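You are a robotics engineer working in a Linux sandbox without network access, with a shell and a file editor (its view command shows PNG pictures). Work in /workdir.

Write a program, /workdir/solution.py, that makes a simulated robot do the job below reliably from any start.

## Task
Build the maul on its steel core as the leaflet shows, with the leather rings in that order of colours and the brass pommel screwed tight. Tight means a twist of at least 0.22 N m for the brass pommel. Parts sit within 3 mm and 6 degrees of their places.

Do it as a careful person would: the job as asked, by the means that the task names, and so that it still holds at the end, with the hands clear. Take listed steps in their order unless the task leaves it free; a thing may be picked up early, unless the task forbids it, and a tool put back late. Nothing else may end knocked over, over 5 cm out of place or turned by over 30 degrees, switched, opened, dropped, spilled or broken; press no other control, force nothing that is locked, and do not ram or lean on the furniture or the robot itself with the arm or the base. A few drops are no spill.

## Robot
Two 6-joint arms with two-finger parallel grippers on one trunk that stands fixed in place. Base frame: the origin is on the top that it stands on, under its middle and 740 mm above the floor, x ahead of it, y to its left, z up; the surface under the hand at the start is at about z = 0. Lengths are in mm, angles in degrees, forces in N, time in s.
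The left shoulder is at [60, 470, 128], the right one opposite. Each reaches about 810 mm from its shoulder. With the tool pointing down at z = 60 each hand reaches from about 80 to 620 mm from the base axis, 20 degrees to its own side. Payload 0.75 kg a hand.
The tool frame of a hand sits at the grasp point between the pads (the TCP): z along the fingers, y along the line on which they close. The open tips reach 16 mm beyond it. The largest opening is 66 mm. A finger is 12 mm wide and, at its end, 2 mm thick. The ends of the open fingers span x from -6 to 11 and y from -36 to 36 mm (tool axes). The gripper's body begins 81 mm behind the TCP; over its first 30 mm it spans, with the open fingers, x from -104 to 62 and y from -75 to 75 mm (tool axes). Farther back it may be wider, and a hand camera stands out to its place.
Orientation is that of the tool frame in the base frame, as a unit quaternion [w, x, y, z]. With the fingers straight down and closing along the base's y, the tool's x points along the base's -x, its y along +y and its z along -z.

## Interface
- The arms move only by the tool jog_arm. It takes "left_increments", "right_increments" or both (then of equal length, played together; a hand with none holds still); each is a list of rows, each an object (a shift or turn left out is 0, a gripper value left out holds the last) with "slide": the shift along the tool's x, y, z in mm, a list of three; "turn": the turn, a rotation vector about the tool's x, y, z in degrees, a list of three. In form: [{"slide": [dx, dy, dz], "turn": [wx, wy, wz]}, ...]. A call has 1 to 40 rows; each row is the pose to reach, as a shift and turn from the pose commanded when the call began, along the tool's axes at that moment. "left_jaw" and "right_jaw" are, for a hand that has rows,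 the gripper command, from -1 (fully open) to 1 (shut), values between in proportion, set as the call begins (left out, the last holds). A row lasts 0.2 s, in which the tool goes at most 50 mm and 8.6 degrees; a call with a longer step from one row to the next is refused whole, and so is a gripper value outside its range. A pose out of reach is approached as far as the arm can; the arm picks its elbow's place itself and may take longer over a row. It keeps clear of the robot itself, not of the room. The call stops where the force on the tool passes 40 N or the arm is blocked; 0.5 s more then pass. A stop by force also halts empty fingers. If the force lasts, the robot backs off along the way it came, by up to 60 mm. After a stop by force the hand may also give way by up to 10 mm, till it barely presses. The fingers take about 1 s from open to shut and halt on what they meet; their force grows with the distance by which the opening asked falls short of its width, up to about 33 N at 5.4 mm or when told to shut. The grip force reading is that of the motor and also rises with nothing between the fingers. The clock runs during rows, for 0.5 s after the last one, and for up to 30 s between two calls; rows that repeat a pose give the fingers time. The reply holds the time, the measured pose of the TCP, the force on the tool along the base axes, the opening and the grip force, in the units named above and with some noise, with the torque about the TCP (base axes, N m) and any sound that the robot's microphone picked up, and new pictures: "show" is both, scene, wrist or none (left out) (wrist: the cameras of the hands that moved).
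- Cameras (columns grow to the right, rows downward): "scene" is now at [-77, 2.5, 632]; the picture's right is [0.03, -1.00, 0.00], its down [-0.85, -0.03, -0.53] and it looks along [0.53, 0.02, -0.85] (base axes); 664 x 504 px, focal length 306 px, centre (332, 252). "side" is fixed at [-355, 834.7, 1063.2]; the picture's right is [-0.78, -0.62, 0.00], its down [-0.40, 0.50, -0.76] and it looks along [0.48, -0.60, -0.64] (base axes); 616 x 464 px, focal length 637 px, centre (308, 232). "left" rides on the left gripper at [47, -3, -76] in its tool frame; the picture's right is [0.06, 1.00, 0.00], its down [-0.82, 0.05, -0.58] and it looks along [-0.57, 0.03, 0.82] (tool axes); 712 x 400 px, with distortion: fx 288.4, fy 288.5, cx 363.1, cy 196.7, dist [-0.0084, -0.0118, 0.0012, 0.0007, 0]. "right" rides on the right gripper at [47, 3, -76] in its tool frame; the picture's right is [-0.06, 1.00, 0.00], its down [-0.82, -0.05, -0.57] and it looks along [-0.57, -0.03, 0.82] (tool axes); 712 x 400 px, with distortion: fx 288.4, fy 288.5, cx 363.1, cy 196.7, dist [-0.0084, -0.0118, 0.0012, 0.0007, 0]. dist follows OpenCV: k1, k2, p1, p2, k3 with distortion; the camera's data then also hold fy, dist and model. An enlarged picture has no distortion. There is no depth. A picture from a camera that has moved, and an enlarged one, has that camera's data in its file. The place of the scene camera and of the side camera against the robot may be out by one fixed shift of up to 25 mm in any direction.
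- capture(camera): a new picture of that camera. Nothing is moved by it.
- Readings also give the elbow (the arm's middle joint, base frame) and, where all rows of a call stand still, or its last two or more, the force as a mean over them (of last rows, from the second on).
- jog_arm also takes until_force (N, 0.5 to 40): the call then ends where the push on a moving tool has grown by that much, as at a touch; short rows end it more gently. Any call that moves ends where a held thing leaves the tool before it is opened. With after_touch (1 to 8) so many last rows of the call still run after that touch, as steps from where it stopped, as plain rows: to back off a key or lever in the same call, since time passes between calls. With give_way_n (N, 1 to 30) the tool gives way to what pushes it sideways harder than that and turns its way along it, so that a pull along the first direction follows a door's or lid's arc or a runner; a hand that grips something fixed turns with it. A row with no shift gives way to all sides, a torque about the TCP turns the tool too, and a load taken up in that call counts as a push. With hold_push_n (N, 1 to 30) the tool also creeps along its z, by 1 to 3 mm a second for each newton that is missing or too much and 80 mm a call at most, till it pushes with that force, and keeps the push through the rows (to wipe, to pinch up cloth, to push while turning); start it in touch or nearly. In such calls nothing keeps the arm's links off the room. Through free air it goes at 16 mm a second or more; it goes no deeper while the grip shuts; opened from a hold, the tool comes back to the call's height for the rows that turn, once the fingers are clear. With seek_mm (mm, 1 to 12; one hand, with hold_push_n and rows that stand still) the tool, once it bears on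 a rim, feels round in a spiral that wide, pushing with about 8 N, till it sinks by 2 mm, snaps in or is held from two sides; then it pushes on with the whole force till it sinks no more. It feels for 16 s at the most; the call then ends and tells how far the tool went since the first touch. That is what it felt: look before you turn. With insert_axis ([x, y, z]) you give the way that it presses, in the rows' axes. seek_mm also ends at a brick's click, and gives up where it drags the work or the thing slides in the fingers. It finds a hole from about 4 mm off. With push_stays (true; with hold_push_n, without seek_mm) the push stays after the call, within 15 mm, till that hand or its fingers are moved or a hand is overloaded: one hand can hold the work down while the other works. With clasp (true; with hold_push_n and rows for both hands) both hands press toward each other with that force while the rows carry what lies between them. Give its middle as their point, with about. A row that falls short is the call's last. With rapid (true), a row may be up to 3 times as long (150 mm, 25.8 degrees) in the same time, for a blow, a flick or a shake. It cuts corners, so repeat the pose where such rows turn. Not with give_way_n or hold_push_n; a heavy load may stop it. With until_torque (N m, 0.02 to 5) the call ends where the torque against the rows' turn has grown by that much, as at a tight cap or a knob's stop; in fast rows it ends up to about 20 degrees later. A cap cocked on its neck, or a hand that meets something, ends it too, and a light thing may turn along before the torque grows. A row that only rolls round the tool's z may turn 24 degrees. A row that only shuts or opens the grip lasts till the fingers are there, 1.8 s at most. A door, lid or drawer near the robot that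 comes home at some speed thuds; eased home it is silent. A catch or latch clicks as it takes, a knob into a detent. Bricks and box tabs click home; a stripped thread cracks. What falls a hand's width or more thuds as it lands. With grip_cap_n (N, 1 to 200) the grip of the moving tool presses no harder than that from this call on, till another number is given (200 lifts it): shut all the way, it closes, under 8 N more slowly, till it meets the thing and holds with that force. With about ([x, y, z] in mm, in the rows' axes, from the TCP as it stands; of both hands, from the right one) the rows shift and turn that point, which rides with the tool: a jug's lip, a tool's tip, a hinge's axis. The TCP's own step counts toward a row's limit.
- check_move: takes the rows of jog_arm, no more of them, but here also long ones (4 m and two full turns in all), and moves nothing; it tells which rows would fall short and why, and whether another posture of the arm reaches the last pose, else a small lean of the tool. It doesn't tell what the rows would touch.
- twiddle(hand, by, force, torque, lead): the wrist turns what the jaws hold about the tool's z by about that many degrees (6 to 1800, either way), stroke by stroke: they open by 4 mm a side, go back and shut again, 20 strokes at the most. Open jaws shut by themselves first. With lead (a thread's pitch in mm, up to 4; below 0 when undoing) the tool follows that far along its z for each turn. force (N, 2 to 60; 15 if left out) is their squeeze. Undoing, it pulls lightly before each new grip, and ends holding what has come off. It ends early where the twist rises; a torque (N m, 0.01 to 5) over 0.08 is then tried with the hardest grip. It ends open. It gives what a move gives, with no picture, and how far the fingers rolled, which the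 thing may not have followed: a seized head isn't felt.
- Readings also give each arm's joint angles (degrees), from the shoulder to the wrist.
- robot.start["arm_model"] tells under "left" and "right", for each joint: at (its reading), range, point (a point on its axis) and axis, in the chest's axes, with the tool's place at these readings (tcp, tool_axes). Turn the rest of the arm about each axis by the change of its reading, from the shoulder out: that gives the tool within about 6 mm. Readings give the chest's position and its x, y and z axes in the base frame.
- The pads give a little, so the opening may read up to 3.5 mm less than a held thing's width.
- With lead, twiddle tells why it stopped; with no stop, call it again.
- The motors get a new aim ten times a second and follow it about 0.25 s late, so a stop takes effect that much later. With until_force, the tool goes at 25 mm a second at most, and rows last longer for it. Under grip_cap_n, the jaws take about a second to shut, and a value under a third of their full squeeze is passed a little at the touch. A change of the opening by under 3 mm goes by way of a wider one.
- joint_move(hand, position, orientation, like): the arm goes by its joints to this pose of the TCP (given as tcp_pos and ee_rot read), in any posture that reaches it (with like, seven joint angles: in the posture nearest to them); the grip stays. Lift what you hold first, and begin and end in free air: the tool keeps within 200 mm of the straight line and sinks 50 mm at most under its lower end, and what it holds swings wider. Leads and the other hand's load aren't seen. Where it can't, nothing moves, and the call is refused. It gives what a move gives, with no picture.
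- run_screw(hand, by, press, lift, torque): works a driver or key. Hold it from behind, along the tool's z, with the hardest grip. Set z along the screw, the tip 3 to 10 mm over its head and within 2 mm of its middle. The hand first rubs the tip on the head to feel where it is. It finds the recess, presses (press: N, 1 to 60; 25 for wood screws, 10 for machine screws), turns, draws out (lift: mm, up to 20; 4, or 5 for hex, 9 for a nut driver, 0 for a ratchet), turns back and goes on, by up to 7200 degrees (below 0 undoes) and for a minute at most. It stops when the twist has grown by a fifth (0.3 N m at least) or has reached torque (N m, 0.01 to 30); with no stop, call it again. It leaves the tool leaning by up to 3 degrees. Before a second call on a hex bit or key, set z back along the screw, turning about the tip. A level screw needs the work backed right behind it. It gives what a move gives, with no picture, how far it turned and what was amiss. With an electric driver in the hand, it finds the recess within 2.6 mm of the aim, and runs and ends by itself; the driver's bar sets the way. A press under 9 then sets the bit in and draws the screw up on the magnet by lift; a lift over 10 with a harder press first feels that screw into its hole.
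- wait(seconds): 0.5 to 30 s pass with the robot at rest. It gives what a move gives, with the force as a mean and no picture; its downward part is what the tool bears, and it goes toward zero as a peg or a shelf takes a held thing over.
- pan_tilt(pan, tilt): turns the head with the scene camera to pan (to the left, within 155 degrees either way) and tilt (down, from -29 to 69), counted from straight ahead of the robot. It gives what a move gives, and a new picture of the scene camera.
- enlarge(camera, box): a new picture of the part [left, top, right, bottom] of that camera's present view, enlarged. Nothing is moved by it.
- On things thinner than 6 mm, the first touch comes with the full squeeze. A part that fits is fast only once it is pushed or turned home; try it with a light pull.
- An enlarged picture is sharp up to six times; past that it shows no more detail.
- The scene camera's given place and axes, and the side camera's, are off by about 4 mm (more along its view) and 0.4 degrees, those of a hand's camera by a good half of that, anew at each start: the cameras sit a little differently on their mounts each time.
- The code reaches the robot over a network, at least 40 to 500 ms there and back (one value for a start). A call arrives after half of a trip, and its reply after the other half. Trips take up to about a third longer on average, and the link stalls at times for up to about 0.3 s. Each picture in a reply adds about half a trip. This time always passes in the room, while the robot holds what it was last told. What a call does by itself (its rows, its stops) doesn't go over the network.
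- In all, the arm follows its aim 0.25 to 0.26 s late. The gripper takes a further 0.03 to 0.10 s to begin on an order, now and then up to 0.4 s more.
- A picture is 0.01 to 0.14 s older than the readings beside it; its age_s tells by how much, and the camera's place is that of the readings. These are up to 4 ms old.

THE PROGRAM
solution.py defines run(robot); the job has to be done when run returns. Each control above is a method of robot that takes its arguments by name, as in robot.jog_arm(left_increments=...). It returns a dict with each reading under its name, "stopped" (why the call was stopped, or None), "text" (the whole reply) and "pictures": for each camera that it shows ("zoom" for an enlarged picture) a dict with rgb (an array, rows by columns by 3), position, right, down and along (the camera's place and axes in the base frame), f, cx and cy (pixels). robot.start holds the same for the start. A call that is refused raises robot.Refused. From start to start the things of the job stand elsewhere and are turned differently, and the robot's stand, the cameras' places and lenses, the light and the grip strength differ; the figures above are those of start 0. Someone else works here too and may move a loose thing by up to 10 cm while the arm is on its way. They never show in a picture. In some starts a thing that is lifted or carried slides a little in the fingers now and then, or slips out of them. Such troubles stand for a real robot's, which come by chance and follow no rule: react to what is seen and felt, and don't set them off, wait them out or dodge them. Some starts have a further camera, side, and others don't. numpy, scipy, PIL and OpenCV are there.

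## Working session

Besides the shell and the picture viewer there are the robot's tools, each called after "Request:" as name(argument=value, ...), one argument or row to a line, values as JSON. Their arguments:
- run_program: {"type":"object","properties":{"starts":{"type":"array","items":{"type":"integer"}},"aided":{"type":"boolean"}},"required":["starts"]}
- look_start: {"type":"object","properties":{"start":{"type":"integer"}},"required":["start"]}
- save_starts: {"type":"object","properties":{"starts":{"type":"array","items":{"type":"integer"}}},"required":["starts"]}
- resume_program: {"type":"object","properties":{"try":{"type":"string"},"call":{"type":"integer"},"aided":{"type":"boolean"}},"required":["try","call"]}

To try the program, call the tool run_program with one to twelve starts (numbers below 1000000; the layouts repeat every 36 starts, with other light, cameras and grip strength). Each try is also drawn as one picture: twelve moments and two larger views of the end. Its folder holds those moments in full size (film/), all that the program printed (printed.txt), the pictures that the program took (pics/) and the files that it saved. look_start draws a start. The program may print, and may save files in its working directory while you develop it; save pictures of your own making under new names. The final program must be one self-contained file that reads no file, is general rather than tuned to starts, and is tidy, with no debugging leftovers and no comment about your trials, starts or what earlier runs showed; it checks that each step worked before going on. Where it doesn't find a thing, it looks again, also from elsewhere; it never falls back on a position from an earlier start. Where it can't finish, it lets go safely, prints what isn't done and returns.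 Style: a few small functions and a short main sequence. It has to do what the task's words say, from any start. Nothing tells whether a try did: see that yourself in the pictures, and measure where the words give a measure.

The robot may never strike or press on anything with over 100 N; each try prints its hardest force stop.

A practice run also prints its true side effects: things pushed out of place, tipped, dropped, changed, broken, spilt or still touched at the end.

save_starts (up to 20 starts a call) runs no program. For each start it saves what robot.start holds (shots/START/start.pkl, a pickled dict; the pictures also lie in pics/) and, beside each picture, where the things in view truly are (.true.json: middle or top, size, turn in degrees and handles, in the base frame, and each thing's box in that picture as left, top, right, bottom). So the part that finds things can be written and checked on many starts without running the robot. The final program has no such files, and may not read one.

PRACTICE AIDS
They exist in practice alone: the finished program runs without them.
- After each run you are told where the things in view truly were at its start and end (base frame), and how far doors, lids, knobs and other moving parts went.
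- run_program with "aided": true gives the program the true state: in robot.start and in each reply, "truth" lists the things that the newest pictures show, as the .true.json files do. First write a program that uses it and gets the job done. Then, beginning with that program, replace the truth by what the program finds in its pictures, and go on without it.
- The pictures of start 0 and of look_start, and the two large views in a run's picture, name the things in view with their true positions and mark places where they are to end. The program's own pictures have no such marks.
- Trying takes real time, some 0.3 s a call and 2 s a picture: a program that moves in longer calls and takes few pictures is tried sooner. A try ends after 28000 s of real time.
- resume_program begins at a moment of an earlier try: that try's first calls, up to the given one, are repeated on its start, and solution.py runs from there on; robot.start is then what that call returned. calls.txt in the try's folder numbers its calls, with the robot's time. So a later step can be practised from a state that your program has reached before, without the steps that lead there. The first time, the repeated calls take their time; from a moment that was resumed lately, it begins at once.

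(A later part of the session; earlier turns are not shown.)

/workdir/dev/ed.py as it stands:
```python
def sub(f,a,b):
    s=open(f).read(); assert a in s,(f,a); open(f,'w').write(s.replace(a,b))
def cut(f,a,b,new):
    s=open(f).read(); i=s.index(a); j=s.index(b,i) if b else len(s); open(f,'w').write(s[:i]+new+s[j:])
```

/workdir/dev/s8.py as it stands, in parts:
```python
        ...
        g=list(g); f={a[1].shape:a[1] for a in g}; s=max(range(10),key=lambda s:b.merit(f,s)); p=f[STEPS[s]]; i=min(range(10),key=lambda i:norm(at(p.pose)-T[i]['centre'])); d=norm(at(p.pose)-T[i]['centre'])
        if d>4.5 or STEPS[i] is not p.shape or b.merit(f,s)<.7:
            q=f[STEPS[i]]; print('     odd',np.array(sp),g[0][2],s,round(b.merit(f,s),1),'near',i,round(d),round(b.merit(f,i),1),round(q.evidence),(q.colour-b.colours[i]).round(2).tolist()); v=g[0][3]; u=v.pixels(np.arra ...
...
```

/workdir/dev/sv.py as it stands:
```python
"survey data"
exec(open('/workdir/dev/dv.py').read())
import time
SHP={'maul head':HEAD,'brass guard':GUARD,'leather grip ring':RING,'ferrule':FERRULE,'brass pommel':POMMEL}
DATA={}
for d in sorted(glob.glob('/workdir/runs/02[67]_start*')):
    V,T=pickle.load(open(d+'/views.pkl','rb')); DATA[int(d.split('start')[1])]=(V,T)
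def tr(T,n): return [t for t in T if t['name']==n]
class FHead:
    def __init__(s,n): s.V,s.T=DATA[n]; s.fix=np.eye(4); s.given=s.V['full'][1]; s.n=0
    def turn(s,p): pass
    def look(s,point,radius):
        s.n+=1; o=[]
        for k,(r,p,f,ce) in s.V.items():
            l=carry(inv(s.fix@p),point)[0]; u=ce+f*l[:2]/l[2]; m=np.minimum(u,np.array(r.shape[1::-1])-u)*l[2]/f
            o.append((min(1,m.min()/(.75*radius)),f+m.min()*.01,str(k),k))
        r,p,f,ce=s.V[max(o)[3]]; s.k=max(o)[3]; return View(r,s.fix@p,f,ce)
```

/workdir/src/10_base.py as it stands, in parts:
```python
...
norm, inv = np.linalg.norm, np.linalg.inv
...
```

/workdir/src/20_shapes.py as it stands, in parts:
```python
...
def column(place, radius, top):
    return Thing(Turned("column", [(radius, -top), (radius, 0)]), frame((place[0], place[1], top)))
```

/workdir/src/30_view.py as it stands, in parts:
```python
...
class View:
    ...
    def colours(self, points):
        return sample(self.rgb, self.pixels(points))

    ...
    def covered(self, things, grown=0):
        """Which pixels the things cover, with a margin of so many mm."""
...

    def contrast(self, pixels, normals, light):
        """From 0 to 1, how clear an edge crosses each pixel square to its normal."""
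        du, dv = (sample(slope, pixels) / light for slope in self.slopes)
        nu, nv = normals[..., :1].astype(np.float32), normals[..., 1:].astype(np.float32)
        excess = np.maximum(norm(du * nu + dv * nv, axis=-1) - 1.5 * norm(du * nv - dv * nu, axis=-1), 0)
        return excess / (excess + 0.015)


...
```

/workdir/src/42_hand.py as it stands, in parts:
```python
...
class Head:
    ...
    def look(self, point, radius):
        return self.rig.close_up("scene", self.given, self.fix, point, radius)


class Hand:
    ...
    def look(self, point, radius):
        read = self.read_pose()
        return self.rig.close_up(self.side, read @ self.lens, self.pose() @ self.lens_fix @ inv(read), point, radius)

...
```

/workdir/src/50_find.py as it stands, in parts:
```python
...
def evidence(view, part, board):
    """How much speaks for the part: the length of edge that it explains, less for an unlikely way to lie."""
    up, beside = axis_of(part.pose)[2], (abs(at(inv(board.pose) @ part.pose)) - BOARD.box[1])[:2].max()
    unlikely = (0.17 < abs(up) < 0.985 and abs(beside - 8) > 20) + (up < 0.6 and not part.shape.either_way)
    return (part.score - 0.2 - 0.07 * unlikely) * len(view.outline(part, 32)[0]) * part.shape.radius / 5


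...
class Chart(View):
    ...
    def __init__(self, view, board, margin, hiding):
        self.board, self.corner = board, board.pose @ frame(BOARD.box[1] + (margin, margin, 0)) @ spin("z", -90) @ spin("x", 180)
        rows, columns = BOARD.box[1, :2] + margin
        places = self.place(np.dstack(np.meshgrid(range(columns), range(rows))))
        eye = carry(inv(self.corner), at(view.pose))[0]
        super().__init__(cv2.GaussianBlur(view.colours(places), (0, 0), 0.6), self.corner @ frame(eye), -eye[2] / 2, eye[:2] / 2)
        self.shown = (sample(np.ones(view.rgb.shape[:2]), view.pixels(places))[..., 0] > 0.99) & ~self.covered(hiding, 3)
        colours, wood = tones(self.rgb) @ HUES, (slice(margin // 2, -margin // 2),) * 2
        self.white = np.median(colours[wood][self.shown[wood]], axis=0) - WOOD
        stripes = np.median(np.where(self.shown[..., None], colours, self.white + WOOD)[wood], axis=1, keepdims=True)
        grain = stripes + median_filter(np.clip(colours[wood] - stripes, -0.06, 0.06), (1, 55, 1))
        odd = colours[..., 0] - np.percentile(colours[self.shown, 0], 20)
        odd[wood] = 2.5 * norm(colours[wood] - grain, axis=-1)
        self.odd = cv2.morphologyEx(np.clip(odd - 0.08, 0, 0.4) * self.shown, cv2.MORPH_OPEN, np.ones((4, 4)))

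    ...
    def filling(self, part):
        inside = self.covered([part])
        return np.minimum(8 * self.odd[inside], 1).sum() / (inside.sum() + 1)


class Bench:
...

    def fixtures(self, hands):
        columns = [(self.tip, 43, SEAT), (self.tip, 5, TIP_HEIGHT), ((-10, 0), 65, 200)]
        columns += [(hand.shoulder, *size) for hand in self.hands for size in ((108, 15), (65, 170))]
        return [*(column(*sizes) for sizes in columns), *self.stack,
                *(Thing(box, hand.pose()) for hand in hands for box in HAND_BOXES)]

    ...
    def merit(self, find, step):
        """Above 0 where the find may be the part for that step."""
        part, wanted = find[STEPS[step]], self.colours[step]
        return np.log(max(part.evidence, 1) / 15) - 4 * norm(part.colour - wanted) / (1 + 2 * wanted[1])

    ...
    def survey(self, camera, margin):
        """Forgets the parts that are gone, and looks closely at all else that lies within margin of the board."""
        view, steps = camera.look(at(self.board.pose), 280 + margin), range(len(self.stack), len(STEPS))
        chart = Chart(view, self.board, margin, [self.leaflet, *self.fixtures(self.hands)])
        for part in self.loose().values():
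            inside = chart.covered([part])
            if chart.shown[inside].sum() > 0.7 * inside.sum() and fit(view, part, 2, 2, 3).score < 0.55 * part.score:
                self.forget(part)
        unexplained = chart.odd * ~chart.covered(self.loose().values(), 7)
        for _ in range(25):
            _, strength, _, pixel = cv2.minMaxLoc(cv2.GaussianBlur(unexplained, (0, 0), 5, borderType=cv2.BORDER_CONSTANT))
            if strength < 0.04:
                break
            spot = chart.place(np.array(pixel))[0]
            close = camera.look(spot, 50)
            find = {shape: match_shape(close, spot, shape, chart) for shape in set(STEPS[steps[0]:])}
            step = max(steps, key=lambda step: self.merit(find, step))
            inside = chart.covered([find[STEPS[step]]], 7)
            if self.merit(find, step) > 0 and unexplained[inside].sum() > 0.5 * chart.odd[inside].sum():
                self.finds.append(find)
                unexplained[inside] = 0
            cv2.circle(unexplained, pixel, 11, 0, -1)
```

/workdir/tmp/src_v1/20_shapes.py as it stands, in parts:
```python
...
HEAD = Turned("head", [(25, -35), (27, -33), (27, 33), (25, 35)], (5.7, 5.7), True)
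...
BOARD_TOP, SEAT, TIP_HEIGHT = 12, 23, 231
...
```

```bash
cd /workdir && python3 - <<'EOF'
exec(open('dev/ed.py').read())
f='src/50_find.py'
sub(f,'(up < 0.6 and not part.shape.either_way)','(up < 0.6 and part.shape is not HEAD)')
sub(f,'''        grain = stripes + median_filter(np.clip(colours[wood] - stripes, -0.06, 0.06), (1, 55, 1))
''','''        rest = colours[wood] - stripes
        rest -= median_filter(rest * (norm(rest, axis=-1, keepdims=True) < 0.12), (1, 45, 1))
''')
sub(f,'norm(colours[wood] - grain, axis=-1)','norm(rest, axis=-1)')
sub(f,'''        inside = self.covered([part])
        return np.minimum(8 * self.odd[inside], 1).sum() / (inside.sum() + 1)''','''        """From 0 to 1, how well odd pixels fill the part."""
        inside = self.covered([part])
        return np.sqrt(np.minimum(8 * self.odd[inside], 1).sum() / (1 + np.where(self.shown, 1, 0.3)[inside].sum()))''')
sub(f,'''            close = camera.look(spot, 50)
''','''            close = camera.look(spot, 50).without(self.upright())
''')
sub(f,'''    def fixtures(self, hands):
        columns = [(self.tip, 43, SEAT), (self.tip, 5, TIP_HEIGHT), ((-10''','''    def upright(self):
        return [column(self.tip, 5, TIP_HEIGHT), *self.stack]

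    def fixtures(self, hands):
        columns = [(self.tip, 43, SEAT), ((-10''')
sub(f,'for sizes in columns), *self.stack,','for sizes in columns), *self.upright(),')
sub(f,'/ 15)','/ 18)')
sub('src/30_view.py','''    def contrast(self''','''    def without(self, things):
        """This view, blind to all edges where it shows the things."""
        self.slopes = [slope * ~self.covered(things, 2)[..., None] for slope in self.slopes]
        return self

    def contrast(self''')
EOF
cd dev; (python3 s8.py 0 > ../tmp/o0 2>&1 & python3 s8.py 1 > ../tmp/o1 2>&1; wait); cat ../tmp/o0 ../tmp/o1 | head -60
```

```text
17 looks 13 0 finds 10 23 0.0 [2.2, 2.2, 1.3, 0.6, 1.6, 1.1, 1.2, 1.1, 0.7]
   missing 8
     odd [329.3 -36.9  12. ] 9 9 0.7 near 9 1 0.7 99 [0.24, 0.41, -0.15]
     odd [216.4 350.8  12. ] 8 6 -0.0 near 8 5 -0.2 36 [-0.13, 0.08, -0.16]
     odd [397.   91.2  12. ] 3 3 0.6 near 3 1 0.6 46 [-0.19, 0.02, 0.01]
     odd [ 235.6 -193.1   12. ] 4 6 -1.1 near 4 28 -3.7 8 [0.18, 0.34, 0.45]
     odd [ 233.7 -229.2   12. ] 4 6 0.5 near 4 86 -2.1 40 [0.18, 0.33, 0.47]
12 looks 12 0 finds 11 20 0.0 [2.6, 2.3, 1.6, 2.0, 1.7, 1.8, 1.2, 1.6, 1.3, 0.9]
     odd [ 233.4 -226.3   12. ] 1 6 0.5 near 1 55 -0.4 21 [0.08, -0.27, 0.08]
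18 looks 11 0 finds 10 24 0.0 [2.7, 2.1, 1.8, 2.0, 1.4, 0.8, 1.9, 1.3, 1.6, 1.2]
4 looks 15 0 finds 11 38 0.0 [2.4, 2.1, 1.4, 1.8, 1.0, 1.7, 1.2, 1.4, 1.7, 0.9]
   5 [-1.3  4.3 -0.4] 0 0 0.92
     odd [493.3 209.6  12. ] 5 5 1.7 near 5 5 1.7 178 [0.05, 0.08, -0.1]
     odd [ 284.4 -324.4   12. ] ('half', -1) 6 0.9 near 2 132 -0.8 57 [-0.26, 0.2, 0.38]
     odd [ 286.1 -290.4   12. ] ('half', -1) 0 -0.6 near 2 110 -4.9 -4 [-0.25, 0.22, 0.37]
     odd [ 329. -178.   12.] 2 9 -2.0 near 2 42 -4.4 2 [-0.26, 0.2, 0.38]
     odd [252.9  45.3  12. ] 4 0 -0.5 near 4 23 -0.9 26 [0.08, 0.12, 0.17]
5 looks 11 0 finds 10 29 0.0 [2.7, 2.0, 1.7, 2.0, 1.6, 2.1, 1.5, 1.9, 1.6, 1.1]
9 looks 11 0 finds 10 21 0.0 [2.4, 2.0, 1.0, 1.6, 1.7, 1.7, 1.9, 1.6, 1.5, 0.8]
   9 [-0.3 -0.2  1.5] 5 0 0.72
0 looks 13 0 finds 11 27 0.0 [2.9, 1.7, 1.7, 1.9, 0.7, 1.4, 1.8, 1.5, 1.1, 0.9]
     odd [430.7  -7.4  12. ] 4 4 0.7 near 4 1 0.7 131 [0.1, 0.21, -0.08]
     odd [ 235.7 -320.    12. ] 9 6 0.4 near 9 88 -0.2 29 [0.05, -0.33, 0.1]
     odd [ 235.6 -284.    12. ] 9 6 -3.1 near 9 31 -3.6 -1 [0.02, -0.37, 0.12]
15 looks 11 0 finds 10 21 0.0 [2.6, 1.8, 1.5, 2.0, 1.6, 1.2, 1.8, 1.7, 1.5, 0.5]
   9 [-0.6 -2.1  1.3] 4 0 0.58
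     odd [427.3  22.5  12. ] 9 9 0.5 near 9 3 0.5 40 [0.09, 0.05, -0.09]
19 looks 12 0 finds 11 28 0.0 [2.8, 1.4, 1.9, 1.9, 1.3, 0.4, 1.2, 1.7, 1.4, 0.6]
     odd [239.4  18.8  12. ] 9 9 0.6 near 9 2 0.6 92 [0.22, 0.42, -0.13]
     odd [ 232.2 -315.2   12. ] ('half', -1) 1 0.0 near 6 95 -1.3 6 [0.05, 0.06, 0.06]
46 looks 12 0 finds 10 29 0.0 [2.3, 1.8, 2.0, 1.7, 1.0, 1.4, 1.8, 1.8, 1.4, 0.8]
7 looks 13 0 finds 10 26 0.0 [2.3, 1.7, 1.7, 2.0, 1.4, 1.8, 1.4, 0.7, 1.4, 0.8]
   0 [5.3 2.4 2.3] 25 15 0.61
     odd [182.9  82.1  12. ] 0 0 2.3 near 0 6 2.3 245 [0.04, 0.03, 0.06]
     odd [ 229.2 -264.2   12. ] 4 8 -2.4 near 4 21 -5.7 2 [0.14, 0.39, 0.45]
     odd [213.5 209.9  12. ] 5 5 0.4 near 5 11 0.4 42 [-0.02, 0.09, 0.02]
```

```bash
cd /workdir && python3 - <<'EOF'
exec(open('dev/ed.py').read())
f='src/50_find.py'
sub(f,'keepdims=True) < 0.12)','keepdims=True) < 0.22)')
sub(f,'/ 18) - 4 * norm(part.colour - wanted) / (1 + 2 * wanted[1])','/ 14) - 4 * norm(part.colour - wanted) / (1 + 1.5 * norm(wanted[:2]))')
sub('dev/s8.py','b.merit(f,s)<.7:','b.merit(f,s)<.6:')
EOF
cd dev; (python3 s8.py 0 > ../tmp/o0 2>&1 & python3 s8.py 1 > ../tmp/o1 2>&1; wait); cat ../tmp/o0 ../tmp/o1 | head -60
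```

```text
17 looks 11 0 finds 10 20 0.0 [2.5, 2.4, 1.9, 0.8, 2.0, 2.0, 1.4, 1.6, 0.1, 0.8]
   8 [-6.4 -1.5  1.1] 52 44 0.35
     odd [216.4 350.8  12. ] 8 6 0.2 near 8 5 0.1 36 [-0.13, 0.08, -0.16]
12 looks 11 0 finds 10 22 0.0 [2.9, 2.5, 2.1, 2.2, 2.0, 2.4, 1.5, 2.1, 1.6, 1.0]
18 looks 11 0 finds 10 23 0.0 [2.9, 2.3, 2.2, 2.2, 1.9, 2.1, 2.2, 1.8, 1.8, 1.3]
4 looks 11 0 finds 10 19 0.0 [2.7, 2.2, 1.9, 2.1, 1.7, 2.3, 1.4, 2.0, 1.9, 1.0]
   5 [-1.3  4.3 -0.4] 0 0 0.92
     odd [493.3 209.6  12. ] 5 5 2.3 near 5 5 2.3 178 [0.05, 0.08, -0.1]
5 looks 11 0 finds 10 27 0.0 [2.9, 2.1, 2.1, 2.3, 2.1, 2.4, 1.7, 2.2, 1.8, 1.2]
9 looks 11 0 finds 10 23 0.0 [2.6, 2.1, 1.6, 1.9, 2.1, 2.3, 2.1, 2.0, 1.7, 1.0]
   9 [-0.3 -0.2  1.5] 5 0 0.72
0 looks 11 0 finds 10 21 0.0 [3.1, 1.9, 2.1, 2.2, 1.4, 2.2, 2.0, 1.9, 1.3, 1.1]
15 looks 11 0 finds 10 21 0.0 [2.8, 2.0, 2.0, 2.3, 2.1, 2.0, 2.0, 2.1, 1.7, 0.7]
   9 [-0.6 -2.1  1.3] 4 0 0.58
19 looks 11 0 finds 10 20 0.0 [3.1, 1.5, 2.2, 2.2, 2.0, 1.8, 1.4, 2.1, 1.7, 0.7]
46 looks 12 0 finds 10 29 0.0 [2.3, 1.9, 2.3, 1.9, 1.6, 2.1, 2.0, 2.1, 1.7, 0.9]
7 looks 11 0 finds 10 22 0.0 [2.6, 1.8, 2.1, 2.2, 2.0, 2.3, 1.7, 1.3, 1.7, 0.9]
Traceback (most recent call last):
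  File "/workdir/dev/s8.py", line 20, in <module>
    mont(ims,f'../tmp/m{sys.argv[1]}.png',7)
    ~~~~^^^^^^^^^^^^^^^^^^^^^^^^^^^^^^^^^^^^
  File "/workdir/dev/mont.py", line 6, in mont
    w=max(i.width for i in ims); h=max(i.height for i in ims)
ValueError: max() iterable argument is empty
```

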